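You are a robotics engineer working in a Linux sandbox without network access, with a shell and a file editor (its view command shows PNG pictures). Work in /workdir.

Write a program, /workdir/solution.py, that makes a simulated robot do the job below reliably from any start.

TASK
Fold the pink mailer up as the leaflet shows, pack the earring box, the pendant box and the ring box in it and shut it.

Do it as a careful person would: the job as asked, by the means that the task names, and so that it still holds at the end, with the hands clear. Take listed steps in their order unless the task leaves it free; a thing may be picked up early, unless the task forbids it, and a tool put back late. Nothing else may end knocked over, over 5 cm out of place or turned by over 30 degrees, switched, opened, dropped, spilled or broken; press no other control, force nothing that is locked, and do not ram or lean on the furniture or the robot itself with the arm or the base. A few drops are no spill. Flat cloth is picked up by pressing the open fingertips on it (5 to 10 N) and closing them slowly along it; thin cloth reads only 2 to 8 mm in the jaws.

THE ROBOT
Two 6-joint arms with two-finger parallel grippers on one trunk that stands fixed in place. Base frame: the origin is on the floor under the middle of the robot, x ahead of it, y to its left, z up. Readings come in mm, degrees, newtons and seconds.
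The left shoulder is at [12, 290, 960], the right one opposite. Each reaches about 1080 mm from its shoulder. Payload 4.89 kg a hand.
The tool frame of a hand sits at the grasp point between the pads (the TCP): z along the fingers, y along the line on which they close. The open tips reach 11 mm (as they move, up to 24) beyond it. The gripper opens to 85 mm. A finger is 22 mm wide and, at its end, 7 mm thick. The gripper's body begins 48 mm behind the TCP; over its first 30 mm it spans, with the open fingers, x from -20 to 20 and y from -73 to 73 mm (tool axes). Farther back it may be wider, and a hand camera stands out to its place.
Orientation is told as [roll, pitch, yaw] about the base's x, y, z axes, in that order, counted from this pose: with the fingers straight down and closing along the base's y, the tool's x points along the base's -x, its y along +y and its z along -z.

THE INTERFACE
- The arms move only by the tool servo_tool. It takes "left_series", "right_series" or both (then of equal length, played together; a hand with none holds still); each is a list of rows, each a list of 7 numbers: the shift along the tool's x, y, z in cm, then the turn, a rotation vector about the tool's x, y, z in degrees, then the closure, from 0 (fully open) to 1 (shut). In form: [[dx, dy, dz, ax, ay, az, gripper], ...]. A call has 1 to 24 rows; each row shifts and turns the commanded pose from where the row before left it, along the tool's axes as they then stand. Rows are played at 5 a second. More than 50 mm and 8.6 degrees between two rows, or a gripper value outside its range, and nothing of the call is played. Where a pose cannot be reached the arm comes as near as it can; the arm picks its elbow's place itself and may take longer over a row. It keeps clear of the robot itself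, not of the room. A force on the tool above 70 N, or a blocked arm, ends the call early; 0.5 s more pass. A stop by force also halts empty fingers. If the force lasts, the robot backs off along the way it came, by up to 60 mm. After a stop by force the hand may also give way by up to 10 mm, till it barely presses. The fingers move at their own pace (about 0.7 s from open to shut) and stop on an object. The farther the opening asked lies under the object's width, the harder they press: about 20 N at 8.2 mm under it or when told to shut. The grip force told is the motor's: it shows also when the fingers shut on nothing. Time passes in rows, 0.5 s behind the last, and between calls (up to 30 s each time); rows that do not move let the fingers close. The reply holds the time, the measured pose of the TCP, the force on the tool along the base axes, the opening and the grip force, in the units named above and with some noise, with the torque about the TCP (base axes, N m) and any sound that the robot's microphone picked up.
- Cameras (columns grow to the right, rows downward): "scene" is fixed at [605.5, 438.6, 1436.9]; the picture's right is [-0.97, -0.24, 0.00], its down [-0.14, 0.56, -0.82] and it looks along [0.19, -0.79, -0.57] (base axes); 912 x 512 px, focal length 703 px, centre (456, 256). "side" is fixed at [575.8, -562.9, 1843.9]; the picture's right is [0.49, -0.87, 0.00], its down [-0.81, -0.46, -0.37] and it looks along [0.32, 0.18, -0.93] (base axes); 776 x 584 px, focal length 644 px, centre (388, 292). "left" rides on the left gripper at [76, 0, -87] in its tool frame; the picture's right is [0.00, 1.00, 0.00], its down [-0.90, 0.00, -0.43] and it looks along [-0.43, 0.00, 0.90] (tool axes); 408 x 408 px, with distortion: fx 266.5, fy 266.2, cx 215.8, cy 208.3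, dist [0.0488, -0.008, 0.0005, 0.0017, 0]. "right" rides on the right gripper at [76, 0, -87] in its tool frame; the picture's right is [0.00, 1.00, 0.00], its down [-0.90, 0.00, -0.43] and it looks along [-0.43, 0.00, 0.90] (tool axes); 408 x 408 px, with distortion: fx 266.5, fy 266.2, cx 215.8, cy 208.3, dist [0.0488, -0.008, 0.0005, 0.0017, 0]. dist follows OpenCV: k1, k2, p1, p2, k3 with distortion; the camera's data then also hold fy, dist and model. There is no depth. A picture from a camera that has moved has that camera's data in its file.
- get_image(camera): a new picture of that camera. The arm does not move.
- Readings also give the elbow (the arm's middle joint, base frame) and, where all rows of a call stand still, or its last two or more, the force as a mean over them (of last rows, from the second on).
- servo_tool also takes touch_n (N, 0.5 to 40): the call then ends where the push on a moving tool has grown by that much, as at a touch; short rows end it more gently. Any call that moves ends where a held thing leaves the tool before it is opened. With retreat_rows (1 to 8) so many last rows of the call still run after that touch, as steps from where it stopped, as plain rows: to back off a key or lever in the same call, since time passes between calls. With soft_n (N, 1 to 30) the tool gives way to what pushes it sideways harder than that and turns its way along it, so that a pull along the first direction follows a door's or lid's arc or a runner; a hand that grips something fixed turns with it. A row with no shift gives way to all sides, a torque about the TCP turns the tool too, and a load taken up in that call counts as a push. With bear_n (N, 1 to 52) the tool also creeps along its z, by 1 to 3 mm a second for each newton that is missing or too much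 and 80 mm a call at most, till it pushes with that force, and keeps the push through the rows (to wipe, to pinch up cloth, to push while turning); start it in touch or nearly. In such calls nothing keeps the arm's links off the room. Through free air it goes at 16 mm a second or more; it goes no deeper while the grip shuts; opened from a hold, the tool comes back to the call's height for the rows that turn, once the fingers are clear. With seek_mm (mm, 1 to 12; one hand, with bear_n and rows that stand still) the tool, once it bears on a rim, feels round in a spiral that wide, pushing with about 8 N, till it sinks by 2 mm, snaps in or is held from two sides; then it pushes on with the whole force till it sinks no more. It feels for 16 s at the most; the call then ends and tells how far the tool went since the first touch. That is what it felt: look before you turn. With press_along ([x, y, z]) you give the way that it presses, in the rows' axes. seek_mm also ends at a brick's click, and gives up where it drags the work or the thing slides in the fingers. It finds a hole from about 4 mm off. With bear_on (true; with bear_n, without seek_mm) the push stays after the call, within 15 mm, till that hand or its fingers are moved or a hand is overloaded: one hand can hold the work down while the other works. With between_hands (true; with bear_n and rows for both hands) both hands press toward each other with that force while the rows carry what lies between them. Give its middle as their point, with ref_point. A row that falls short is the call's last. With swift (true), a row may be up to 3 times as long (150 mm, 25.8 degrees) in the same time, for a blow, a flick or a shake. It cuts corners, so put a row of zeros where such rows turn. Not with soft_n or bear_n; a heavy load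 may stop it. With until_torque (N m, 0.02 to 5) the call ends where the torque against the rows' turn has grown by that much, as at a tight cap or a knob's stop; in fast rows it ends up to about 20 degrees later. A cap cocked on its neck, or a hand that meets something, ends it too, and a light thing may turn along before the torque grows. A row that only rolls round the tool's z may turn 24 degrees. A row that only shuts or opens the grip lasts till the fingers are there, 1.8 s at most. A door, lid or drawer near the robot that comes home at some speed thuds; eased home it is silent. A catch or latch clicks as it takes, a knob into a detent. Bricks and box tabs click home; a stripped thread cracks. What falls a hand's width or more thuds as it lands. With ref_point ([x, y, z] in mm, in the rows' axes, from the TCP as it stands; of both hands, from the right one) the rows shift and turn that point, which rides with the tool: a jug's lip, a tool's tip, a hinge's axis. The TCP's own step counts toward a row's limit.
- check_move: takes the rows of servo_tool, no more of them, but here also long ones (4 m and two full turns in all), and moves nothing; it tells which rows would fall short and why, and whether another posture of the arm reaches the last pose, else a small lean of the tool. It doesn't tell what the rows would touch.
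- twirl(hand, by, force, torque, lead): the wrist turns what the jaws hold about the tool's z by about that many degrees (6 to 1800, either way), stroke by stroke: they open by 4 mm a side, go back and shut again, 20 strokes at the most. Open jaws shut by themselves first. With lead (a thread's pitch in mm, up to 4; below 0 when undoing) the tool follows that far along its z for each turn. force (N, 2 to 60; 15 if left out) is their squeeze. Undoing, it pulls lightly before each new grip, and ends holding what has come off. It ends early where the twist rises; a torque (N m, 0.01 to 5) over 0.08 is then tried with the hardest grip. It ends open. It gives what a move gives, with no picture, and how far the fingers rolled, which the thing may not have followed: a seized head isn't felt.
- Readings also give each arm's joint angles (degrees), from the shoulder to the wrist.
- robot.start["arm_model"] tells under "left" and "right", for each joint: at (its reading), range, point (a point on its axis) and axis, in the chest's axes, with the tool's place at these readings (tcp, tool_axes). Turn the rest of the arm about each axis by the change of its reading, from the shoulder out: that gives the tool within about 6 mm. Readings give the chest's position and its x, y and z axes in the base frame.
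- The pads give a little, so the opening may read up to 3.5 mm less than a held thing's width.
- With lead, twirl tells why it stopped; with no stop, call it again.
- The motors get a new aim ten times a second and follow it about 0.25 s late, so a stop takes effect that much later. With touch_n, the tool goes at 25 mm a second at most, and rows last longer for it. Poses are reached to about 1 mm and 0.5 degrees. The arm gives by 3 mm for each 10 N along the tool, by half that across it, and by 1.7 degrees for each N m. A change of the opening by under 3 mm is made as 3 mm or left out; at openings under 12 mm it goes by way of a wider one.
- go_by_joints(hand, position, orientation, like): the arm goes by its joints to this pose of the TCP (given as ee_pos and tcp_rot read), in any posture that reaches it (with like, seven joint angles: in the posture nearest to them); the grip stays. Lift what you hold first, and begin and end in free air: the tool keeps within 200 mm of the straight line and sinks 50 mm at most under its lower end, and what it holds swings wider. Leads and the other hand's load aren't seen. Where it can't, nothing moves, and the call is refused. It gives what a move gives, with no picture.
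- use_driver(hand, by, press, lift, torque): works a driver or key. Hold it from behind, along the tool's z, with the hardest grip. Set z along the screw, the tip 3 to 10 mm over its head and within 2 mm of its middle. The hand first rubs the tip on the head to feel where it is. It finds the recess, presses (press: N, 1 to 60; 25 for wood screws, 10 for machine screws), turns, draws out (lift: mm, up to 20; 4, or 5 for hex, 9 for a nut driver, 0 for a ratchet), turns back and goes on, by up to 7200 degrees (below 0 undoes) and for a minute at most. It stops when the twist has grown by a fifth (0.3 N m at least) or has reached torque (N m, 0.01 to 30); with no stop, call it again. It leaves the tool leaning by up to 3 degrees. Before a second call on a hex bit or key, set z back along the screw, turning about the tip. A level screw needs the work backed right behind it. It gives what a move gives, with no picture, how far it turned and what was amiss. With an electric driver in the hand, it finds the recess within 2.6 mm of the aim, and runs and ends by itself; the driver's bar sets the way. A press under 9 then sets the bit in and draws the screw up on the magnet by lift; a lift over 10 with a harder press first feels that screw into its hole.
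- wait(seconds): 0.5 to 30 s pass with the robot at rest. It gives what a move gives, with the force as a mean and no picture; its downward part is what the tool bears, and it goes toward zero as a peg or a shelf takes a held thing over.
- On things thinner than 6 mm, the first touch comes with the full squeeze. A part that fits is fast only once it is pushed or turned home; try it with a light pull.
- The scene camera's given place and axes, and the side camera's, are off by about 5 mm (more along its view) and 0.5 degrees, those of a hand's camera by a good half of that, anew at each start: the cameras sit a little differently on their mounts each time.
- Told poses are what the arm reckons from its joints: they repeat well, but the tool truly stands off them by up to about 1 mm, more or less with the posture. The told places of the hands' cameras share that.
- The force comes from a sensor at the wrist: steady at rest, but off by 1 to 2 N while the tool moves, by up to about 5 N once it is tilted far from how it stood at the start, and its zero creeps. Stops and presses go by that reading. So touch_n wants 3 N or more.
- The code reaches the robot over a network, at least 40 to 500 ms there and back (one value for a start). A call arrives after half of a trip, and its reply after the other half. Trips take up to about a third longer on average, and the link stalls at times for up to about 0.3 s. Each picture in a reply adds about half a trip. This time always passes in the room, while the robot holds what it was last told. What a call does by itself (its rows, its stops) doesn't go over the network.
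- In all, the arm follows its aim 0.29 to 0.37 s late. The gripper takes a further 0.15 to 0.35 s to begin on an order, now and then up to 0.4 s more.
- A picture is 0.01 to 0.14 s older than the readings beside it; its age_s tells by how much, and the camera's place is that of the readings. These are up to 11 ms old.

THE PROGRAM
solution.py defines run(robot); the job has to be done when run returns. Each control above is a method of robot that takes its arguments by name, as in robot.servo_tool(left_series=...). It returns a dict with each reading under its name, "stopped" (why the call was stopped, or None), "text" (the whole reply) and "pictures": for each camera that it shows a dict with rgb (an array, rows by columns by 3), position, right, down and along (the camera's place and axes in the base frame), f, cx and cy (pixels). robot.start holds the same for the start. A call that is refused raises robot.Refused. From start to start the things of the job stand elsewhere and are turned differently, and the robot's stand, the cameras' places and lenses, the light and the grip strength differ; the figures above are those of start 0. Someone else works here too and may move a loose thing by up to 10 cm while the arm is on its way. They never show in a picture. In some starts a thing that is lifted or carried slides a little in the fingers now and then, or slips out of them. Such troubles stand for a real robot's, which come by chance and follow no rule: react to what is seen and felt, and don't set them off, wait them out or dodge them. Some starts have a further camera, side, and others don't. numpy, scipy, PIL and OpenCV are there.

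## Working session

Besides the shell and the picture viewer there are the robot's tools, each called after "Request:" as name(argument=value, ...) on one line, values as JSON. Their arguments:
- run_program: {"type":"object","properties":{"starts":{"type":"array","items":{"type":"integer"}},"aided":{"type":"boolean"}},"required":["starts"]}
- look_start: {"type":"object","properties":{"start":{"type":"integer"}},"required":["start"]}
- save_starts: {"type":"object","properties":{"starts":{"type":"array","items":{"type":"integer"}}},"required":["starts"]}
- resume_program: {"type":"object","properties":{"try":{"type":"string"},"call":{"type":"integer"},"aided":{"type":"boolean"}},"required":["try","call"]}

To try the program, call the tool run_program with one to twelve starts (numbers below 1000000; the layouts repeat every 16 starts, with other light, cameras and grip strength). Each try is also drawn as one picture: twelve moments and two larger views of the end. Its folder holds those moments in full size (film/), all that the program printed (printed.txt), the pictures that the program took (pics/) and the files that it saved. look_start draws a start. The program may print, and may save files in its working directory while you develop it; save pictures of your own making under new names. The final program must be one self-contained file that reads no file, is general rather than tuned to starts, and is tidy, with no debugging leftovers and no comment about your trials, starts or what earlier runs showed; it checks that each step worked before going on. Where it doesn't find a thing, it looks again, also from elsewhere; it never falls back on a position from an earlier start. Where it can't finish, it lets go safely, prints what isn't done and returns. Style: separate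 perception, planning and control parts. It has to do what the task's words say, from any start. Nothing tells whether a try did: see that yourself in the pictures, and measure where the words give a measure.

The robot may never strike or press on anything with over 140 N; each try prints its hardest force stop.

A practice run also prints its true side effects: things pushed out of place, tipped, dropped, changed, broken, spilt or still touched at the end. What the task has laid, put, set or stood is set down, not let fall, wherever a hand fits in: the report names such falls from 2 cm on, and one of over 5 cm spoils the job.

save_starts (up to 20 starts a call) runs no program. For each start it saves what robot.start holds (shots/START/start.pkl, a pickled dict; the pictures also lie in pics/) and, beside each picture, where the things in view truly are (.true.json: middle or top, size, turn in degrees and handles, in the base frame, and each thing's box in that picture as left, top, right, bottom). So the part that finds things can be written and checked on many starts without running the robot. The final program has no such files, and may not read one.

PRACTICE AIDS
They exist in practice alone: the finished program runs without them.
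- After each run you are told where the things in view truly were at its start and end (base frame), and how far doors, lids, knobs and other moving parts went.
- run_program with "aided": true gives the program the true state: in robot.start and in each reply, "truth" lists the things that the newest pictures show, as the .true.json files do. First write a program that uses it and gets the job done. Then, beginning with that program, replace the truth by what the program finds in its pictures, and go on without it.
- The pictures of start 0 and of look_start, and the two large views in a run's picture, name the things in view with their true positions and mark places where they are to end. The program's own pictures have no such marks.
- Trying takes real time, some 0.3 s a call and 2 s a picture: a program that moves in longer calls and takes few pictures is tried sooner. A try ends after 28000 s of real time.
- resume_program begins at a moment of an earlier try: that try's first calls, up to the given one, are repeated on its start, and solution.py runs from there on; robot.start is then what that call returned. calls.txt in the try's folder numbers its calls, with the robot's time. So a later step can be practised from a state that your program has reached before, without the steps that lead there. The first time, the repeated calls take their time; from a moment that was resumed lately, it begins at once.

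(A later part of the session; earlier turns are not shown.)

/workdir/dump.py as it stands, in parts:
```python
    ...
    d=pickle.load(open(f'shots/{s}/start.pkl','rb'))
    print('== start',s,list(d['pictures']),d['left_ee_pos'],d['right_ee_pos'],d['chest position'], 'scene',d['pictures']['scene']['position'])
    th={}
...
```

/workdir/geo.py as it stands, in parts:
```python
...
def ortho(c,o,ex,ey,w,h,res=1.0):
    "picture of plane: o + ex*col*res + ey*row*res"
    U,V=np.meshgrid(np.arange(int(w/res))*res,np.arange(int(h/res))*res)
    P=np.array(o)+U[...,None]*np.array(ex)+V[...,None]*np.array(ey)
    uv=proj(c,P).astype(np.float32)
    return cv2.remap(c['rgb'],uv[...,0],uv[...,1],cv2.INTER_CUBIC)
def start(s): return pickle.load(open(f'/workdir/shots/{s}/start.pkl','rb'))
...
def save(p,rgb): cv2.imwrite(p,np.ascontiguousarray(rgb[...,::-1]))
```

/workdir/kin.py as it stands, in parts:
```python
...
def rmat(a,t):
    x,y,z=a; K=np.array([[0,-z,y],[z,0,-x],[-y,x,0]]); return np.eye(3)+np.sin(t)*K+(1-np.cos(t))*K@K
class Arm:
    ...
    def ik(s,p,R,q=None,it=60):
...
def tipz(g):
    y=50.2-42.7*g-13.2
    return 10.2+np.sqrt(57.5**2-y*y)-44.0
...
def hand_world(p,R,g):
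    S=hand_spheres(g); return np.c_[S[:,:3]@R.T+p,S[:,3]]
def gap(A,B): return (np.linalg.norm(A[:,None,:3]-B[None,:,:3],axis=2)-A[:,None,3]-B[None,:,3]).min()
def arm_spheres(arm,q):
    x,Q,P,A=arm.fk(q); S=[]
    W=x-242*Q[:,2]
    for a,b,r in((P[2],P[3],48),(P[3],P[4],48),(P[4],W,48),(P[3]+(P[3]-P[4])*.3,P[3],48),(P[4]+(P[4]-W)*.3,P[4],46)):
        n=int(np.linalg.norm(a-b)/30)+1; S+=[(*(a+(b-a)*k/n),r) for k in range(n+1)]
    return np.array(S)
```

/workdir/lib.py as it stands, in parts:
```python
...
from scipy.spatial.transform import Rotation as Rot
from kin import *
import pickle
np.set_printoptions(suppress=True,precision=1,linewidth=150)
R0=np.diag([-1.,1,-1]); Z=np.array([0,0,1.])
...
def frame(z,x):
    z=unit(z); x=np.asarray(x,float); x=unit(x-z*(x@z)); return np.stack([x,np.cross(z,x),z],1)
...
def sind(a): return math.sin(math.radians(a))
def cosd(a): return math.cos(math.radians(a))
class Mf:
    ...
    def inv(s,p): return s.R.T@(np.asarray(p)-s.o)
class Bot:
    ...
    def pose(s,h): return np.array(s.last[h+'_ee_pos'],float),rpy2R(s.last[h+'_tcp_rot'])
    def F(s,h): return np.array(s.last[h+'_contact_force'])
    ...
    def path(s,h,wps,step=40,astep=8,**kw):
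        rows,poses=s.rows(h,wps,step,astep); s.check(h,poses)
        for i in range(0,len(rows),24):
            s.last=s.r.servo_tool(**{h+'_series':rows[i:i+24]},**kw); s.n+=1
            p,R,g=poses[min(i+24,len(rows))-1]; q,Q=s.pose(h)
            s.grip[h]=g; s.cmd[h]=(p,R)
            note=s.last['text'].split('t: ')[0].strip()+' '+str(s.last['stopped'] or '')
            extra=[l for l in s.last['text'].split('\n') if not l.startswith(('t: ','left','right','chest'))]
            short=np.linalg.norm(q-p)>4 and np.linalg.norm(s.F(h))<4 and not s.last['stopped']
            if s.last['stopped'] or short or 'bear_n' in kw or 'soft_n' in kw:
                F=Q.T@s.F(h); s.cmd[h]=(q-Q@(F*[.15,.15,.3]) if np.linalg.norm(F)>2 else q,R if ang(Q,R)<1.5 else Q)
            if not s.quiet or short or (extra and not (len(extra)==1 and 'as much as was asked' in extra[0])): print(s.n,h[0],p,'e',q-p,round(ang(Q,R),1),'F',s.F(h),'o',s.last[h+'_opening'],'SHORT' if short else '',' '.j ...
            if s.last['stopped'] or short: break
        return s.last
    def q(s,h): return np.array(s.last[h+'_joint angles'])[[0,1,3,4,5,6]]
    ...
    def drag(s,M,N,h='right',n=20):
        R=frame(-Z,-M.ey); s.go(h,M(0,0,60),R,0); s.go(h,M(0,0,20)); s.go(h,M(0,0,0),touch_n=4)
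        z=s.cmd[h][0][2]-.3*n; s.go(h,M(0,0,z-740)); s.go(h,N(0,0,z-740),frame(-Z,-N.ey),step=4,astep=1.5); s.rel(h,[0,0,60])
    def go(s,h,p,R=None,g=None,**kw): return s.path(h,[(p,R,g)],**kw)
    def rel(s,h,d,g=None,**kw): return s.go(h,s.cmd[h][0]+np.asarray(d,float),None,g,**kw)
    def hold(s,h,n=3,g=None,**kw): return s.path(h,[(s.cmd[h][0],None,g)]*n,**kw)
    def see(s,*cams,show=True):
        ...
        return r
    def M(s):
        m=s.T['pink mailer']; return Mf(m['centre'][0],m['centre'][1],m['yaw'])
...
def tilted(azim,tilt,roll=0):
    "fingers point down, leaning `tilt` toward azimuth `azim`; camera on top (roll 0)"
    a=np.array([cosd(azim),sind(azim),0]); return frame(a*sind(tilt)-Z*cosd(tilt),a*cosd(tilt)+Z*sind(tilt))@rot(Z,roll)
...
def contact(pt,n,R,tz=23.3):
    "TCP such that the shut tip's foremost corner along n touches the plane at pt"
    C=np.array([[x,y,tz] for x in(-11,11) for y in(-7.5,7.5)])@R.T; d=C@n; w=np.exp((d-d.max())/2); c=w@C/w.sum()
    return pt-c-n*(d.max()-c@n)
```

```bash
cd /workdir
cat > solution.py <<'E'
import sys,os; sys.path.insert(0,'/workdir')
from lib import *
def lift(b,h,H,out,L,n,amax,R,step=3):
    "H hinge point, out: unit dir to the edge"
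    b.go(h,contact(H+out*(L+8)+40*Z,-out,R),R,1); b.rel(h,[0,0,-32]); b.rel(h,[0,0,-14],touch_n=3); b.rel(h,[0,0,.6]); b.hold(h,2)
    print('table',b.pose(h)[0],b.F(h))
    b.rel(h,-out*14,touch_n=3); pa=[float(x) for x in R.T@-out]
    b.hold(h,3,bear_n=n,press_along=pa); p=b.cmd[h][0]; print('edge',(p-H)@out,b.F(h))
    b.path(h,[(p+out*L*(cosd(a)-1)+Z*L*sind(a),) for a in np.linspace(0,amax,16)[1:]],step=20,bear_n=n,press_along=pa)
    print('lifted',(b.pose(h)[0]-H)@out,b.pose(h)[0][2],b.F(h)); b.see(h)
    b.rel(h,out*30); b.rel(h,[0,0,50]); b.see(h)
def run(robot):
    b=Bot(robot); b.see('side'); M=b.M(); b.quiet=True; b.quiet=False
    R=frame(-Z,M.ex)
    lift(b,'right',M(83,25,1.5),M.ex,101,6,40,R)
    b.quiet=True
    lift(b,'right',M(80.5,68,1.5),M.ex,44.5,4,50,R)
    lift(b,'right',M(72.3,155,1.5),M.ex,38.7,6,50,R)
    b.rel('right',[0,0,60])
    R=frame(-Z,M.ey)
    b.go('right',M(60,250,120),R)
    lift(b,'right',M(0,49,1.5),M.ey,185,6,20,R)
E
```

```text
(no output)
```

Request:
resume_program(try="012_start0", call=43, aided=true)

```text
start 0: the program crashed; ended at 111 s after 38 calls; force stops 0; side effects: mailer is still touched; picture: runs/014_start0/film.png
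truly, at the start (base frame, mm): pink mailer middle [824.0, -364.0, 741.0], turned -86.0 degrees; earring box middle [960.0, -184.0, 750.0], turned 140.0 degrees; pink mailer inside top [828.0, -364.0, 743.0], turned -86.0 degrees; pendant box middle [887.0, -96.0, 749.0], turned 177.0 degrees; ring box middle [795.0, -104.0, 752.0], turned 12.0 degrees; polish jar middle [755.0, 15.0, 760.0], turned -90.0 degrees; cleaner bottle middle [755.0, -42.0, 773.0], turned -90.0 degrees; pink mailer front wall middle [751.0, -370.0, 741.0], turned to 0.0 degrees (shut 90.0, open 0.0); pink mailer right front ear middle [760.0, -470.0, 741.0], turned to -0.0 degrees (shut 90.0, open 0.0); pink mailer left front ear middle [744.0, -269.0, 741.0], turned to -0.0 degrees (shut 90.0, open 0.0); wax stick middle [813.0, 15.0, 763.0], turned -90.0 degrees; ear back tin middle [817.0, -42.0, 760.0], turned -90.0 degrees; dusting brush middle [865.0, 15.0, 772.0], turned -90.0 degrees; pink mailer right outer wall middle [832.0, -472.0, 741.0], turned to -0.0 degrees (shut 90.0, open 0.0); pink mailer left outer wall middle [815.0, -257.0, 741.0], turned to -0.0 degrees (shut 90.0, open 0.0); pink mailer right wall top middle [834.0, -499.0, 741.0], turned to -0.0 degrees (shut 90.0, open 0.0)
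truly, at the end (base frame, mm): pink mailer middle [700.0, -334.0, 741.0], turned -90.0 degrees; earring box middle [960.0, -184.0, 750.0], turned 140.0 degrees; pink mailer inside top [704.0, -334.0, 743.0], turned -90.0 degrees; pendant box middle [887.0, -96.0, 749.0], turned 177.0 degrees; ring box middle [795.0, -104.0, 752.0], turned 12.0 degrees; pink mailer back wall middle [774.0, -334.0, 742.0], turned to 0.3 degrees (shut 90.0, open 0.0); pink mailer front wall middle [628.0, -334.0, 742.0], turned to 0.3 degrees (shut 90.0, open 0.0); pink mailer left outer wall middle [700.0, -226.0, 742.0], turned to 0.2 degrees (shut 90.0, open 0.0); pink mailer left back ear middle [772.0, -233.0, 742.0], turned to 0.6 degrees (shut 90.0, open 0.0); pink mailer right outer wall middle [701.0, -442.0, 742.0], turned to 0.6 degrees (shut 90.0, open 0.0); pink mailer right back ear middle [772.0, -435.0, 743.0], turned to 4.4 degrees (shut 90.0, open 0.0); pink mailer lid middle [845.0, -334.0, 743.0], turned to 0.7 degrees (shut 90.0, open 0.0); pink mailer left wall top middle [700.0, -199.0, 742.0], turned to -0.0 degrees (shut 90.0, open 0.0); pink mailer left front ear middle [629.0, -233.0, 742.0], turned to 0.5 degrees (shut 90.0, open 0.0); pink mailer right front ear middle [629.0, -435.0, 742.0], turned to 0.5 degrees (shut 90.0, open 0.0); pink mailer right wall top middle [701.0, -469.0, 742.0], turned to -0.3 degrees (shut 90.0, open 0.0)
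truly, parts that move: pink mailer front wall turns from 90 (shut) to 0 (open) degrees: 0 at the start, 0 to 0.3 on the way, 0.3 at the end; pink mailer right front ear turns from 90 (shut) to 0 (open) degrees: -0 at the start, -0 to 0.5 on the way, 0.5 at the end; pink mailer left front ear turns from 90 (shut) to 0 (open) degrees: -0 at the start, -0 to 0.5 on the way, 0.5 at the end; pink mailer right outer wall turns from 90 (shut) to 0 (open) degrees: -0 at the start, -0 to 0.7 on the way, 0.6 at the end; pink mailer left outer wall turns from 90 (shut) to 0 (open) degrees: -0 at the start, -0 to 0.3 on the way, 0.2 at the end; pink mailer right wall top turns from 90 (shut) to 0 (open) degrees: -0 at the start, -0.3 to 0.1 on the way, -0.3 at the end; pink mailer back wall turns from 90 (shut) to 0 (open) degrees: 0 at the start, 0 to 0.3 on the way, 0.3 at the end; pink mailer left wall top turns from 90 (shut) to 0 (open) degrees: -0 at the start, -0 to -0 on the way, -0 at the end
 
2 r [ 724.  -536.   804.8] e [ 0.5 -0.5 -1.1] 0.3 F [-1.  -0.5  0.2] o 0.0  
3 r [ 724.  -536.   772.8] e [ 0.6 -0.8 -0.9] 0.3 F [ 0.5 -0.6  0.9] o 0.0  
4 r [ 724.  -536.   758.8] e [ 0.8 -0.5  4.6] 0.3 F [-0.1 -0.4  1.9] o 0.0  stopped in row 1 (right hand): TOUCH
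5 r [ 724.8 -536.5  764. ] e [-0.8  0.3 -0.4] 0.2 F [ 0.5 -0.7  1.1] o 0.0  
6 r [ 724.8 -536.5  764. ] e [-0.7  0.3 -0.4] 0.2 F [ 0.4 -0.7  1. ] o 0.0  
table [ 724.1 -536.2  763.6] [ 0.4 -0.7  1. ]
7 r [ 724.8 -522.5  764. ] e [-0.4 -7.1 -0.5] 0.2 F [ 0.7 -1.5  0.1] o 0.0  stopped in row 1 (right hand): TOUCH
8 r [ 724.4 -529.6  763.5] e [ 0.2  0.2 -0.2] 0.3 F [-0.3 -4.9  0.3] o 0.0  
edge 112.66514732940391 [-0.3 -4.9  0.3]
9 r [ 724.6 -505.   828.1] e [-0.1  0.3  0.9] 0.1 F [-0.3 -0.6  0.5] o 0.0  
lifted 88.69999999999999 829.0 [-0.3 -0.6  0.5]
10 SEE [700.0, -334.0, 741.0] -90.0 0 
11 r [ 724.5 -534.7  829. ] e [-0.4  0.2 -0.5] 0.2 F [ 0.5 -0.4  0.4] o 0.0  
12 r [ 724.5 -534.7  879. ] e [ 0.  -0.1 -0.3] 0.1 F [ 0.7 -0.1  0.1] o 0.0  
13 SEE [700.0, -334.0, 741.0] -90.0 0 
table [ 766.8 -476.9  764.2] [-0.2 -0.7  1.1]
edge 56.380147999727626 [-0.2 -4.8  0.3]
lifted 40.30000000000001 797.8 [-0.1 -1.3  0.7]
22 SEE [700.0, -334.0, 741.0] -90.0 0 rbe=4
25 SEE [700.0, -334.0, 741.0] -90.0 0 rbe=4
table [ 853.3 -463.2  763.2] [-0.1 -0.6  1.1]
edge 50.310130288374864 [ 0.3 -6.6  0.2]
lifted 40.200000000000045 793.1 [ 0.  -1.2  0.4]
34 SEE [700.0, -334.0, 741.0] -90.0 0 rbe=4 rlw=6
37 SEE [700.0, -334.0, 741.0] -90.0 0 rbe=4 rlw=6
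Traceback (most recent call last):
  File "solution.py", line 21, in run
    b.go('right',M(60,250,120),R)
    ~~~~^^^^^^^^^^^^^^^^^^^^^^^^^
  File "/workdir/lib.py", line 71, in go
    def go(s,h,p,R=None,g=None,**kw): return s.path(h,[(p,R,g)],**kw)
                                             ~~~~~~^^^^^^^^^^^^^^^^^^
  File "/workdir/lib.py", line 45, in path
    rows,poses=s.rows(h,wps,step,astep); s.check(h,poses)
                                         ~~~~~~~^^^^^^^^^
  File "/workdir/lib.py", line 63, in check
    if e>2: raise RuntimeError(f'IK {h} row {i} {p} {q} {e}')
            ^^^^^^^^^^^^^^^^^^^^^^^^^^^^^^^^^^^^^^^^^^^^^^^^^
RuntimeError: IK right row 10 [ 941.  -399.9  863.6] [  -7.5   64.    32.1   96.    90.  -175. ] 25.926493175312928
```

```bash
cd /workdir
cat > ov.py <<'E'
from geo import *
ims=[]
for s in range(16):
    st=start(s); c=st['pictures']['side']
    im=ortho(c,[1250,300,740],[0,-1,0],[-1,0,0],1260,720,3.0).copy()
    for y in range(200,-901,-100): cv2.line(im,(int((300-y)/3),232),(int((300-y)/3),240),(255,255,0) if y else (255,0,0),1)
    cv2.putText(im,str(s),(5,20),0,.7,(255,255,0),2); ims.append(im)
save('pics/a.png',np.vstack([np.hstack(ims[i*4:i*4+4]) for i in range(4)]))
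E
python ov.py
```

```text
(no output)
```

View /workdir/pics/a.png

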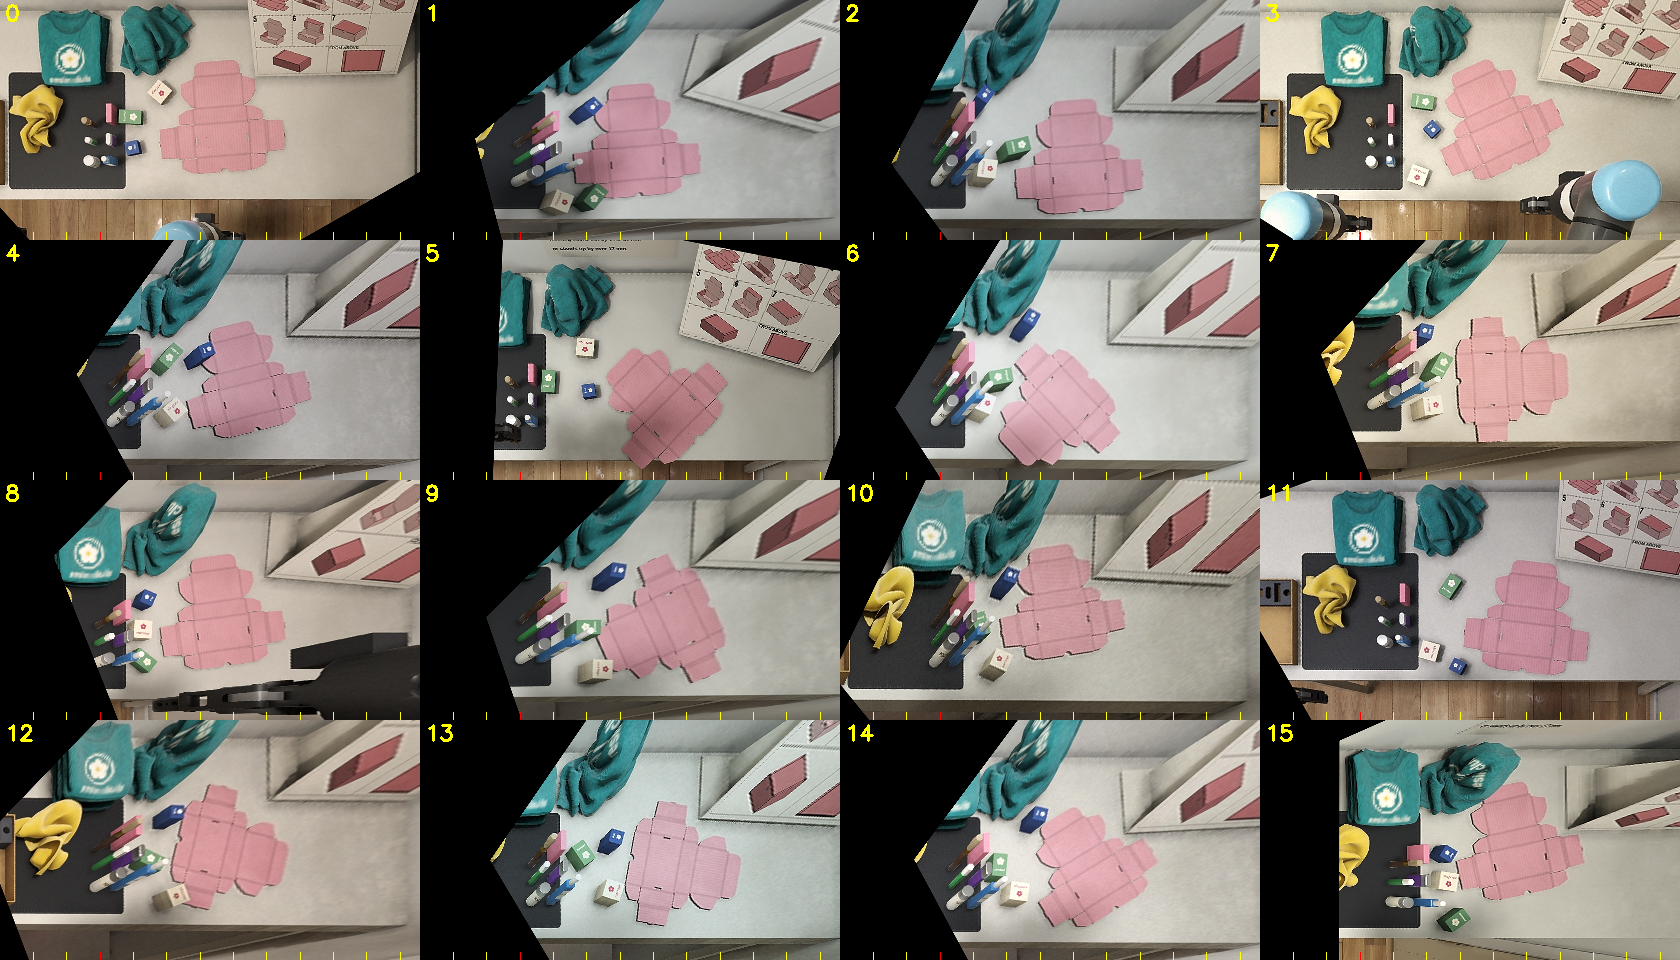

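```bash
cd /workdir; cat > card.py <<'E'
import numpy as np, cv2
from kin import rmat, tipz
HZ=1.5
def _panels():
    P={'floor':(None,None,None,[(-83,-49),(83,-49),(83,49),(-83,49)])}
    for n,s in(('f',-1),('b',1)):
        P[n+'w']=('floor',(0,49*s),(0,s),[(-80.5,49*s),(80.5,49*s),(80.5,97*s),(-80.5,97*s)])
    P['lid']=('bw',(0,97),(0,1),[(-72.3,97),(72.3,97),(72.3,191.5),(-72.3,191.5)])
    P['tf']=('lid',(0,191.5),(0,1),[(-67,191.5),(67,191.5),(67,215),(58,230),(46,234),(-46,234),(-58,230),(-67,215)])
    for m,k in(('l',-1),('r',1)):
        mir=lambda pts,s=1:[(x*k,y*s) for x,y in pts]
        for n,s in(('f',-1),('b',1)): P[m+n+'e']=(n+'w',(80.5*k,0),(k,0),mir([(80.5,52.5),(125,52.5),(125,79),(100,95),(80.5,95)],s))
        P[m+'ow']=('floor',(83*k,0),(k,0),mir([(83,-50.3),(131.5,-50.3),(131.5,50.3),(83,50.3)]))
        P[m+'wt']=(m+'ow',(131.5*k,0),(k,0),mir([(131.5,-46.5),(138.3,-46.5),(138.3,46.5),(131.5,46.5)]))
        P[m+'iw']=(m+'wt',(138.3*k,0),(k,0),mir([(138.3,-46),(184,-43.5),(184,43.5),(138.3,46)]))
        P[m+'lw']=('lid',(72.3*k,0),(k,0),mir([(72.3,99),(85,103),(100,116),(111,138),(111,170),(98,181),(72.3,183)]))
    return P
PANELS=_panels()
def _samples(poly,step=4):
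    poly=np.array(poly,np.float32); out=[]
    for a,b in zip(poly,np.roll(poly,-1,0)):
        n=int(np.linalg.norm(b-a)/2)+1; out+=[a+(b-a)*i/n for i in range(n)]
    lo,hi=poly.min(0),poly.max(0)
    out+=[(x,y) for x in np.arange(lo[0],hi[0],step) for y in np.arange(lo[1],hi[1],step) if cv2.pointPolygonTest(poly,(float(x),float(y)),False)>0]
    return np.c_[np.array(out),np.full(len(out),HZ)]
SAMPLES={k:_samples(v[3]) for k,v in PANELS.items()}
class Card:
    def __init__(s,M,**A): s.M=M; s.A=A
    def T(s,n):
        par,h,o,_=PANELS[n]
        if par is None: return s.M.R,s.M.o
        R,t=s.T(par); Q=rmat((o[1],-o[0],0),np.radians(s.A.get(n,0))); h=np.array([*h,HZ])
        return R@Q,R@(h-Q@h)+t
    def pt(s,n,x,y,z=HZ): R,t=s.T(n); return R@np.array([x,y,z],float)+t
    def pts(s,n): R,t=s.T(n); return SAMPLES[n]@R.T+t
    def poly(s,n): return np.array([s.pt(n,*p) for p in PANELS[n][3]])
    def but(s,**A): return Card(s.M,**{**s.A,**A})
    def gaps(s,p,R,g,skip=()):
        return {n:round(float(hand_dist((s.pts(n)-p)@R,g).min())-1.45,1) for n in PANELS if n not in skip}
def _seg(P,a,b):
    a=np.array(a,float); d=np.array(b,float)-a; t=np.clip((P-a)@d/(d@d),0,1); return np.linalg.norm(P-a-t[:,None]*d,axis=1)
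def _both(*d):
    d=np.stack(d); return np.where(d.max(0)>0,np.linalg.norm(np.maximum(d,0),axis=0),d.max(0))
def hand_dist(P,g):
    x=abs(P[:,0]); y=abs(P[:,1]); z=P[:,2]; w=42.7*(1-g); t=tipz(g); Q=np.c_[y,z]; u=t-z
    ky=62+0*g; kz=-87+24*g
    D=[_both(x-11,abs(y-w-3.75)-3.75,abs(u-19)-19),
       _both(x-13.5,w+6-y,(y-w-14-(u-7)*17/44)*.93,7-u,u-57),
       _both(x-19.5,_seg(Q,(w+7.5,t-44.5),(13.2,-78))-6),
       _both(x-13.5,_seg(Q,(w+25.5,t-51),(ky-5*g,kz))-6),
       _both(x-13.5,_seg(Q,(30.6,-84),(ky-5*g,kz))-7),
       _both(x-20,y-40,z+66),
       _both(np.hypot(x,y)-42,z+80,-300-z),
       np.linalg.norm(P-[82,0,-100],axis=1)-24,_seg(P,(-45,0,-100),(-45,0,-122))-20]
    return np.min(D,0)
def draw(path,scenes,res=1.,size=(420,300)):
    "scenes: list of (card,[(p,R,g)..]); top, front and side views in the card's frame"
    rows=[]
    for card,hands in scenes:
        M=card.M; ims=[]
        for a,b in((0,1),(0,2),(1,2)):
            im=np.full((size[1],size[0],3),255,np.uint8); oy=size[1]*(.6 if b==1 else .85)
            f=lambda W:np.c_[size[0]/2+((W-M.o)@M.R)[:,a]/res,oy-((W-M.o)@M.R)[:,b]/res].round().astype(np.int32)
            for (p,R,g),col in zip(hands,((200,160,120),(120,200,160))):
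                G=np.mgrid[-70:110:2.,-80:80:2.,-150:26:2.].reshape(3,-1).T; G=G[hand_dist(G,g)<0]
                for u,v in f(G@R.T+p):
                    if 0<=u<size[0]-1 and 0<=v<size[1]-1: im[v:v+2,u:u+2]=col
            for n in PANELS: cv2.polylines(im,[f(card.poly(n))],True,(80,0,220),1)
            ims.append(im)
        rows.append(np.hstack(ims))
    cv2.imwrite(path,np.vstack(rows))
E
cat > search1.py <<'E'
from lib import *; from card import *; from geo import start
st=start(0); AL=Arm(st,'left'); AR=Arm(st,'right')
def solve(arm,wps):
    q=None
    for p,R in wps: q,e=arm.ik(p,R,q)
    return q,e
def push(card,n,y,r,a,R,off=-1.45):
    par,h,o,_=PANELS[n]; c=card.but(**{n:a}); o=np.array(o,float); side=np.array([abs(o[1]),abs(o[0])])
    pt=np.array(h)+o*r+side*y; Rn=c.T(n)[0]
    return contact(c.pt(n,*pt,HZ+off),Rn[:,2],R)
def search(M,card,ops,spots,pushR):
    poses=[]
    for n,y,r,amax,R in ops:
        q=None
        for a in (-30,0,45,90,135,amax):
            if a>amax: continue
            p=push(card,n,y,r,a,R); q,e=AR.ik(p,R,q)
            if e>1: print('right IK',n,a,e,q)
            poses.append(np.vstack([hand_world(p,R,1),arm_spheres(AR,q)]))
    O=np.vstack(poses); res=[]
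    for sp in spots:
      for az in(-120,-105,-90,-75,-60,-45,-30):
        for tl in(15,30,45,55):
          for roll in(0,90,-90,180):
            R=tilted(az,tl,roll); p=contact(M(*sp,3),-Z,R)
            q,e=solve(AL,[([600,-100,950],tilted(az,0,roll)),(p+40*Z,R),(p,R)])
            if e>1 or q[2]<25: continue
            H=hand_world(p,R,1); d=gap(np.vstack([H,arm_spheres(AL,q)]),O)
            cg=min(card.gaps(p,R,1,skip=('floor','lid')).values())
            res.append((round(min(d,60),0),cg,sp,az,tl,roll,q.round()))
    res.sort(key=lambda r:-r[0])
    for r in [r for r in res if r[1]>4][:6]: print(r)
if __name__=='__main__':
    print('P1'); M=Mf(650+92,-290,180); C=Card(M)
    R=tilted(0,45,180)
    search(M,C,[('rfe',-72,33,160,tilted(15,45,180)),('rbe',72,33,160,tilted(15,45,180))],[(-60,-30),(-30,-30),(0,-30),(30,0),(60,30),(0,30)],R)
    print('P1 front ear only');search(M,C,[('rfe',-72,33,160,tilted(15,45,180))],[(-60,-30),(-30,-30),(0,-30),(-30,-75),(-60,-75)],R)
    print('P1 back ear only');search(M,C,[('rbe',72,33,160,tilted(15,45,180))],[(-30,-30),(0,-30),(30,-30)],R)
E
time python search1.py
```

```text
P1
(np.float64(49.0), 8.2, (-60, -30), -60, 30, 0, array([ 31.,  78.,  29., 134.,  76., 155.]))
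(np.float64(49.0), 8.2, (-60, -30), -60, 30, 180, array([ 31.,  78.,  29., 134.,  76., -25.]))
(np.float64(48.0), 8.9, (-60, -30), -90, 45, 0, array([ 25.,  82.,  27., 132.,  50., 124.]))
(np.float64(48.0), 8.9, (-60, -30), -90, 45, 180, array([ 25.,  82.,  27., 131.,  50., -56.]))
(np.float64(45.0), 4.7, (-60, -30), -60, 30, -90, array([  31.,   77.,   31.,  135.,   76., -115.]))
(np.float64(44.0), 7.9, (-60, -30), -90, 55, 0, array([ 24.,  83.,  31., 143.,  41., 127.]))
P1 front ear only
(np.float64(49.0), 8.2, (-60, -30), -60, 30, 0, array([ 31.,  78.,  29., 134.,  76., 155.]))
(np.float64(49.0), 8.2, (-60, -30), -60, 30, 180, array([ 31.,  78.,  29., 134.,  76., -25.]))
(np.float64(48.0), 8.9, (-60, -30), -90, 45, 0, array([ 25.,  82.,  27., 132.,  50., 124.]))
(np.float64(48.0), 8.9, (-60, -30), -90, 45, 180, array([ 25.,  82.,  27., 131.,  50., -56.]))
(np.float64(45.0), 4.7, (-60, -30), -60, 30, -90, array([  31.,   77.,   31.,  135.,   76., -115.]))
(np.float64(44.0), 7.9, (-60, -30), -90, 55, 0, array([ 24.,  83.,  31., 143.,  41., 127.]))
P1 back ear only
(60, 13.2, (-30, -30), -90, 30, 0, array([ 29.,  79.,  25., 120.,  64., 123.]))
(60, 7.8, (-30, -30), -90, 30, 90, array([ 29.,  78.,  26., 120.,  64.,  33.]))
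(60, 13.2, (-30, -30), -90, 30, 180, array([ 29.,  79.,  25., 120.,  64., -57.]))
(60, 10.5, (-30, -30), -90, 45, 0, array([ 26.,  76.,  39., 139.,  51., 125.]))
(60, 10.5, (-30, -30), -90, 45, 180, array([ 26.,  76.,  39., 139.,  51., -55.]))
(60, 8.2, (-30, -30), -90, 55, 0, array([ 24.,  78.,  42., 150.,  42., 128.]))
real	0m24.664s
user	0m24.411s
sys	0m0.376s
```

```bash
cd /workdir; python - <<'E'
import re
s=open('lib.py').read()
s=s.replace("from kin import *","from kin import *\nfrom card import *")
s=s.replace("""    def M(s):""","""    def C(s):
        A={}
        for k,x in s.T.items():
            if 'now' in x and k.startswith('pink mailer'): A['lid' if k=='pink mailer lid' else ''.join(w[0] for w in k.split()[2:])]=x['now']
        return Card(s.M(),**A)
    def pin(s,h,pt,R,n,g=1,up=40):
        s.go(h,contact(pt+up*Z,-Z,R),R,g); s.go(h,contact(pt+5*Z,-Z,R)); s.go(h,contact(pt-8*Z,-Z,R),touch_n=4)
        s.hold(h,4,bear_n=n,bear_on=True,press_along=[float(x) for x in R.T@-Z])
    def unpin(s,h,up=50): s.cmd[h]=s.pose(h); s.rel(h,[0,0,up])
    def M(s):""")
s+='''
def push(card,n,y,r,a,R,off=-1.45):
    "TCP with the shut tip on panel n's outer face, r from its hinge, y along it, panel at angle a"
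    par,h,o,_=PANELS[n]; c=card.but(**{n:a}); o=np.array(o,float); side=np.array([abs(o[1]),abs(o[0])])
    pt=np.array(h)+o*r+side*y; Rn=c.T(n)[0]
    return contact(c.pt(n,*pt,HZ+off),Rn[:,2],R)
def fold(b,h,C,n,y,r,amax,R,a0=-35,back=25):
    out=C.T(n)[0]@np.array([*PANELS[n][2],0.]); p0=push(C,n,y,r,0,R,-24)
    b.go(h,p0+out*45+90*Z,R,1); b.path(h,[(p0+out*45,),(p0,)])
    b.path(h,[(push(C,n,y,r,a,R),) for a in np.linspace(0,amax,int(amax/12)+2)],step=12); b.hold(h,2); F=b.F(h); b.see(h)
    b.path(h,[(push(C,n,y,r,a,R,-1.45-(amax-a)*.1),) for a in np.linspace(amax,amax*.5,5)[1:]]+[(push(C,n,y,r,amax*.5,R,-back)-R[:,2]*25,)],step=15); print(n,'F',F-b.F(h)); b.see(h)
'''
open('lib.py','w').write(s)
E
cat > solution.py <<'E'
import sys,os; sys.path.insert(0,'/workdir')
from lib import *
def run(robot):
    b=Bot(robot); b.see('side'); M=b.M(); b.quiet=True
    for i in range(2): b.drag(M,Mf(742,-290,-180)); b.see('right'); M=b.M()
    b.go('right',[560,-400,900],R0,1)
    RL=tilted(-70,35,180)
    b.go('left',[600,-100,950],tilted(-70,0,180),1)
    b.pin('left',M(-45,-30,3),RL,30); print('held',b.n)
    C=Card(M)
    fold(b,'right',C,'rfe',-70,33,165,tilted(-10,45,180))
    fold(b,'right',C,'rbe',70,33,165,tilted(15,45,180))
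    print('ears',b.n)
    fold(b,'right',C,'row',0,85,90,tilted(0,45,180))
E
```

```text
(no output)
```

Request:
resume_program(try="004_start0", call=22, aided=true)

```text
start 0: the program ran to its end; ended at 120 s after 45 calls; force stops 3, the hardest at 79 N; side effects: mailer is still touched; picture: runs/015_start0/film.png
truly, at the start (base frame, mm): pink mailer middle [824.0, -364.0, 741.0], turned -86.0 degrees; earring box middle [960.0, -184.0, 750.0], turned 140.0 degrees; pink mailer inside top [828.0, -364.0, 743.0], turned -86.0 degrees; pendant box middle [887.0, -96.0, 749.0], turned 177.0 degrees; ring box middle [795.0, -104.0, 752.0], turned 12.0 degrees; polish jar middle [755.0, 15.0, 760.0], turned -90.0 degrees; cleaner bottle middle [755.0, -42.0, 773.0], turned -90.0 degrees; pink mailer front wall middle [751.0, -370.0, 741.0], turned to 0.0 degrees (shut 90.0, open 0.0); pink mailer right front ear middle [760.0, -470.0, 741.0], turned to -0.0 degrees (shut 90.0, open 0.0); pink mailer left front ear middle [744.0, -269.0, 741.0], turned to -0.0 degrees (shut 90.0, open 0.0); wax stick middle [813.0, 15.0, 763.0], turned -90.0 degrees; ear back tin middle [817.0, -42.0, 760.0], turned -90.0 degrees; dusting brush middle [865.0, 15.0, 772.0], turned -90.0 degrees; pink mailer right outer wall middle [832.0, -472.0, 741.0], turned to -0.0 degrees (shut 90.0, open 0.0); pink mailer left outer wall middle [815.0, -257.0, 741.0], turned to -0.0 degrees (shut 90.0, open 0.0); pink mailer right wall top middle [834.0, -499.0, 741.0], turned to -0.0 degrees (shut 90.0, open 0.0)
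truly, at the end (base frame, mm): pink mailer middle [751.0, -299.0, 741.0], turned -112.0 degrees; earring box middle [960.0, -184.0, 750.0], turned 140.0 degrees; pendant box middle [887.0, -96.0, 749.0], turned 177.0 degrees; ring box middle [797.0, -94.0, 752.0], turned 2.0 degrees; pink mailer front wall middle [684.0, -271.0, 742.0], turned to 0.4 degrees (shut 90.0, open 0.0); pink mailer left front ear middle [724.0, -179.0, 742.0], turned to 0.4 degrees (shut 90.0, open 0.0); pink mailer right inner wall middle [696.0, -433.0, 790.0], turned to 1.4 degrees (shut 90.0, open 0.0); pink mailer left outer wall middle [792.0, -200.0, 742.0], turned to 0.5 degrees (shut 90.0, open 0.0); pink mailer right wall top middle [704.0, -414.0, 773.0], turned to 1.4 degrees (shut 90.0, open 0.0); pink mailer left wall top middle [803.0, -174.0, 742.0], turned to 0.0 degrees (shut 90.0, open 0.0); pink mailer right front ear middle [655.0, -347.0, 763.0], turned to 87.1 degrees (shut 90.0, open 0.0); pink mailer back wall middle [819.0, -327.0, 741.0], turned to -0.0 degrees (shut 90.0, open 0.0); pink mailer right outer wall middle [712.0, -394.0, 756.0], turned to 37.2 degrees (shut 90.0, open 0.0); pink mailer left back ear middle [856.0, -233.0, 742.0], turned to 0.6 degrees (shut 90.0, open 0.0); pink mailer left inner wall middle [813.0, -150.0, 742.0], turned to 0.0 degrees (shut 90.0, open 0.0); pink mailer right back ear middle [779.0, -420.0, 742.0], turned to 0.1 degrees (shut 90.0, open 0.0)
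truly, parts that move: pink mailer front wall turns from 90 (shut) to 0 (open) degrees: 0 at the start, 0 to 0.4 on the way, 0.4 at the end; pink mailer right front ear turns from 90 (shut) to 0 (open) degrees: -0 at the start, -0 to 161.2 on the way, 87.1 at the end; pink mailer left front ear turns from 90 (shut) to 0 (open) degrees: -0 at the start, -0 to 0.5 on the way, 0.4 at the end; pink mailer right outer wall turns from 90 (shut) to 0 (open) degrees: -0 at the start, -0 to 74.9 on the way, 37.2 at the end; pink mailer left outer wall turns from 90 (shut) to 0 (open) degrees: -0 at the start, -0 to 0.8 on the way, 0.5 at the end; pink mailer right wall top turns from 90 (shut) to 0 (open) degrees: -0 at the start, -0 to 6.4 on the way, 1.4 at the end; pink mailer back wall turns from 90 (shut) to 0 (open) degrees: 0 at the start, 0 to 0.1 on the way, -0 at the end; pink mailer left wall top turns from 90 (shut) to 0 (open) degrees: -0 at the start, -0 to -0 on the way, 0 at the end
1 SEE [767.0, -352.0, 741.0] -89.0 0 
10 SEE [742.0, -322.0, 741.0] -108.0 0 
18 SEE [737.0, -311.0, 742.0] -116.0 0 
held 24
29 SEE [737.0, -311.0, 741.0] -116.0 0 rfe=161
rfe F [-1.  -1.5  0.7]
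31 SEE [737.0, -312.0, 741.0] -116.0 0 rfe=87
33 r [ 726.7 -450.   726.2] e [-19.  -41.4  37.7] 0.2 F [-0.3  0.5  3.9] o 0.0  stops so far: 1, the hardest at 70 N stopped in row 4 (right hand): the force on the tool passed its limit at 70 N (the readings are from after the stop)
34 r [ 771.2 -392.6  776.2] e [-53.4 -75.  -12.1] 0.9 F [-1.  -0.3  4.1] o 0.0  stops so far: 2, the hardest at 70 N stopped in row 5 (right hand): the force on the tool passed its limit at 70 N (the readings are from after the stop)
35 r [ 718.3 -467.5  763.1] e [-0.4 -0.2  1. ] 0.8 F [-1.7 -0.1  3.3] o 0.0  stops so far: 2, the hardest at 70 N
36 SEE [737.0, -312.0, 741.0] -116.0 0 
37 r [ 713.3 -458.3  797.4] e [-0.4  0.5 -0.7] 0.8 F [ 1.8 -0.4  0. ] o 0.0  stops so far: 2, the hardest at 70 N
rbe F [-3.5  0.3  3.3]
38 SEE [738.0, -311.0, 741.0] -115.0 0 
ears 38
39 r [ 619.4 -502.4  816.2] e [ 0.   0.1 -0.3] 0.8 F [ 1.5 -0.3 -0.6] o 0.0  stops so far: 2, the hardest at 70 N
40 r [ 639.1 -462.   726.2] e [-19.5 -22.2   4.9] 4.0 F [-5.  -0.1  1.5] o 0.0  stops so far: 3, the hardest at 79 N stopped in row 5 (right hand): the force on the tool passed its limit at 79 N (the readings are from after the stop)
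41 r [ 676.1 -394.6  835.7] e [-1.  -0.5  0.4] 0.5 F [ 0.4 -1.4  0.1] o 0.0  stops so far: 3, the hardest at 79 N
42 r [ 676.1 -394.6  835.7] e [-1.  -0.6  0.4] 0.5 F [ 0.7 -0.9 -0.4] o 0.0  stops so far: 3, the hardest at 79 N
43 SEE [752.0, -299.0, 741.0] -112.0 0 rfe=87 riw=6 row=75 rwt=6
44 r [ 624.6 -462.9  810.2] e [-0.8  0.1  0.6] 0.5 F [ 1.5  0.  -1.1] o 0.0  stops so far: 3, the hardest at 79 N
row F [-0.8 -0.9  0.7]
45 SEE [751.0, -299.0, 741.0] -112.0 0 rfe=87 row=37
```

```bash
cd /workdir; python - <<'E'
s=open('lib.py').read()
s=s.replace("            if s.last['stopped'] or short: break\n","            if short or 'limit at' in str(s.last['stopped']) or 'block' in str(s.last['stopped']): raise RuntimeError('stop')\n            if s.last['stopped']: break\n")
s=s.replace("""    def go(s,h,p""","""    def slide(s,M,N,X=135,Y=0,h='right',n=15,step=5,g=.12,flip=1):
        R=frame(-Z,flip*M.ex); s.go(h,M(X,Y,60),R,g); s.go(h,M(X,Y,24)); s.go(h,M(X,Y,0),touch_n=4)
        z=s.cmd[h][0][2]-.3*n-740; s.go(h,M(X,Y,z)); k=int(abs(N.yaw-M.yaw)/10)+1
        Ms=[Mf(*(M.o+(N.o-M.o)*i/k)[:2],M.yaw+(N.yaw-M.yaw)*i/k) for i in range(1,k+1)]
        s.path(h,[(K(X,Y,z),frame(-Z,flip*K.ex)) for K in Ms],step=step,astep=4); print('drag F',s.F(h)); s.rel(h,[0,0,80])
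    def go(s,h,p""")
open('lib.py','w').write(s)
E
cat > solution.py <<'E'
import sys,os; sys.path.insert(0,'/workdir')
from lib import *
def run(robot):
    b=Bot(robot); b.see('side'); M=b.M(); b.quiet=True
    for n,step,yaw in((15,5,-150),(8,5,-90),(25,10,-150),(15,2.5,-90),(15,10,-150)):
        b.slide(M,Mf(800,-370,yaw),X=-135,n=n,step=step); b.see('right','side'); M=b.M()
E
```

```text
(no output)
```

Request:
resume_program(try="004_start0", call=22, aided=true)

```text
start 0: the program ran to its end; ended at 98 s after 43 calls; force stops 0; side effects: none; picture: runs/016_start0/film.png
truly, at the start (base frame, mm): pink mailer middle [824.0, -364.0, 741.0], turned -86.0 degrees; earring box middle [960.0, -184.0, 750.0], turned 140.0 degrees; pink mailer inside top [828.0, -364.0, 743.0], turned -86.0 degrees; pendant box middle [887.0, -96.0, 749.0], turned 177.0 degrees; ring box middle [795.0, -104.0, 752.0], turned 12.0 degrees; polish jar middle [755.0, 15.0, 760.0], turned -90.0 degrees; cleaner bottle middle [755.0, -42.0, 773.0], turned -90.0 degrees; pink mailer front wall middle [751.0, -370.0, 741.0], turned to 0.0 degrees (shut 90.0, open 0.0); pink mailer right front ear middle [760.0, -470.0, 741.0], turned to -0.0 degrees (shut 90.0, open 0.0); pink mailer left front ear middle [744.0, -269.0, 741.0], turned to -0.0 degrees (shut 90.0, open 0.0); wax stick middle [813.0, 15.0, 763.0], turned -90.0 degrees; ear back tin middle [817.0, -42.0, 760.0], turned -90.0 degrees; dusting brush middle [865.0, 15.0, 772.0], turned -90.0 degrees; pink mailer right outer wall middle [832.0, -472.0, 741.0], turned to -0.0 degrees (shut 90.0, open 0.0); pink mailer left outer wall middle [815.0, -257.0, 741.0], turned to -0.0 degrees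 (shut 90.0, open 0.0); pink mailer right wall top middle [834.0, -499.0, 741.0], turned to -0.0 degrees (shut 90.0, open 0.0)
truly, at the end (base frame, mm): pink mailer middle [802.0, -366.0, 742.0], turned -134.0 degrees; earring box middle [960.0, -184.0, 750.0], turned 140.0 degrees; pink mailer inside top [805.0, -369.0, 743.0], turned -134.0 degrees; pendant box middle [887.0, -96.0, 749.0], turned 177.0 degrees; ring box middle [795.0, -104.0, 752.0], turned 12.0 degrees; pink mailer left wall top middle [896.0, -269.0, 742.0], turned to -0.0 degrees (shut 90.0, open 0.0); pink mailer left outer wall middle [877.0, -289.0, 742.0], turned to -0.0 degrees (shut 90.0, open 0.0); pink mailer left back ear middle [924.0, -344.0, 742.0], turned to -0.0 degrees (shut 90.0, open 0.0); pink mailer left inner wall middle [915.0, -250.0, 742.0], turned to 0.0 degrees (shut 90.0, open 0.0); pink mailer left front ear middle [822.0, -244.0, 742.0], turned to 0.1 degrees (shut 90.0, open 0.0); pink mailer left lid wing middle [968.0, -404.0, 742.0], turned to 0.2 degrees (shut 90.0, open 0.0); pink mailer back wall middle [855.0, -417.0, 742.0], turned to -0.0 degrees (shut 90.0, open 0.0); pink mailer lid middle [906.0, -467.0, 742.0], turned to 0.0 degrees (shut 90.0, open 0.0); pink mailer front wall middle [750.0, -315.0, 742.0], turned to 0.1 degrees (shut 90.0, open 0.0); pink mailer tuck flap middle [954.0, -514.0, 742.0], turned to -0.0 degrees (shut 90.0, open 0.0); pink mailer right back ear middle [783.0, -488.0, 742.0], turned to 0.5 degrees (shut 90.0, open 0.0)
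truly, parts that move: pink mailer front wall turns from 90 (shut) to 0 (open) degrees: 0 at the start, 0 to 0.2 on the way, 0.1 at the end; pink mailer right front ear turns from 90 (shut) to 0 (open) degrees: -0 at the start, -0 to -0 on the way, 0 at the end; pink mailer left front ear turns from 90 (shut) to 0 (open) degrees: -0 at the start, -0.1 to 0.5 on the way, 0.1 at the end; pink mailer right outer wall turns from 90 (shut) to 0 (open) degrees: -0 at the start, -0 to 0.3 on the way, 0.3 at the end; pink mailer left outer wall turns from 90 (shut) to 0 (open) degrees: -0 at the start, -0 to 0.2 on the way, -0 at the end; pink mailer right wall top turns from 90 (shut) to 0 (open) degrees: -0 at the start, -0 to -0 on the way, -0 at the end; pink mailer back wall turns from 90 (shut) to 0 (open) degrees: 0 at the start, 0 to 0 on the way, -0 at the end; pink mailer left wall top turns from 90 (shut) to 0 (open) degrees: -0 at the start, -0 to 0.1 on the way, -0 at the end
1 SEE [767.0, -352.0, 741.0] -89.0 0 
drag F [-2.3  3.3  9.5]
8 r [ 916.9 -302.5  832.5] e [ 0.4 -0.6 -3. ] 0.4 F [-0.2 -0.5 -0.3] o 74.8  stopped in row 2 (right hand): the held thing left the tool
10 SEE [800.0, -359.0, 742.0] -131.0 0 
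drag F [ 1.6 -0.7  5.8]
18 SEE [790.0, -361.0, 742.0] -108.0 0 
drag F [-3.9  2.2 12.5]
24 r [ 916.9 -302.5  829. ] e [ 0.4  0.3 -0.6] 0.5 F [ 0.3 -0.5 -0.3] o 74.8  stopped in row 2 (right hand): the held thing left the tool
26 SEE [803.0, -363.0, 742.0] -136.0 0 
drag F [ 2.7 -1.7  6.4]
33 r [ 800.  -235.   832.1] e [-0.8 -0.3 -0.6] 0.3 F [ 0.  -0.6 -0.7] o 74.8  stopped in row 2 (right hand): the held thing left the tool
35 SEE [793.0, -362.0, 742.0] -106.0 0 
drag F [-1.7  2.5  9.2]
41 r [ 916.9 -302.5  832.1] e [ 0.3  0.  -0.6] 0.4 F [ 0.1 -0.1  0.1] o 74.8  stopped in row 2 (right hand): the held thing left the tool
43 SEE [802.0, -366.0, 742.0] -134.0 0
```

```bash
cd /workdir
python - <<'E'
s=open('lib.py').read()
s=s.replace("""    def go(s,h,p""","""    def carry(s,C,ear,N,h='right',flip=1):
        k=1 if ear[0]=='r' else -1; y=-68 if ear[1]=='f' else 68; M=C.M
        loc=M.inv(C.pt(ear,k*103,y)); loc[2]=36; R=frame(-Z,flip*M.ey)
        s.go(h,M(*loc)+70*Z,R,.5); s.go(h,M(*loc)); s.hold(h,1,1); print('pinch',s.last[h+'_opening']); n=int(abs(N.yaw-M.yaw)/10)+1
        Ms=[Mf(*(M.o+(N.o-M.o)*i/n)[:2],M.yaw+(N.yaw-M.yaw)*i/n) for i in range(1,n+1)]
        s.path(h,[(K(*loc),frame(-Z,flip*K.ey)) for K in Ms],step=15,astep=5); s.hold(h,1,.6); s.rel(h,[0,0,100])
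    def go(s,h,p""",1)
open('lib.py','w').write(s)
E
cat > solution.py <<'E'
import sys,os; sys.path.insert(0,'/workdir')
from lib import *
def wrap(a): return (a+180)%360-180
def run(robot):
    b=Bot(robot); b.see('side'); M=b.M(); b.quiet=True
    for i in range(5):
        d=wrap(180-M.yaw); e=np.array([742,-290,740])-M.o
        if abs(d)<3 and abs(e).max()<4: break
        if abs(d)>30: e=np.array([790,-340,740])-M.o
        b.slide(M,Mf(*(M.o+e)[:2],M.yaw+d*1.25),X=-126,n=20,step=8,g=0,flip=1); b.see('right','side'); M=b.M()
    else: raise RuntimeError('pose')
    b.go('right',[560,-400,900],R0,1)
    RL=tilted(-70,35,180)
    b.go('left',[600,-100,950],tilted(-70,0,180),1)
    b.pin('left',M(-45,-30,3),RL,30); print('held',b.n)
    C=Card(M)
    fold(b,'right',C,'rfe',-70,33,168,tilted(-10,45,180))
    fold(b,'right',C,'rbe',70,33,168,tilted(15,45,180))
    print('ears',b.n)
    fold(b,'right',C,'row',0,85,90,tilted(0,45,180))
    b.unpin('left'); b.go('left',[600,50,950],tilted(-70,0,180)); b.see('side'); print('P1 done',b.n)
E
```

```text
(no output)
```

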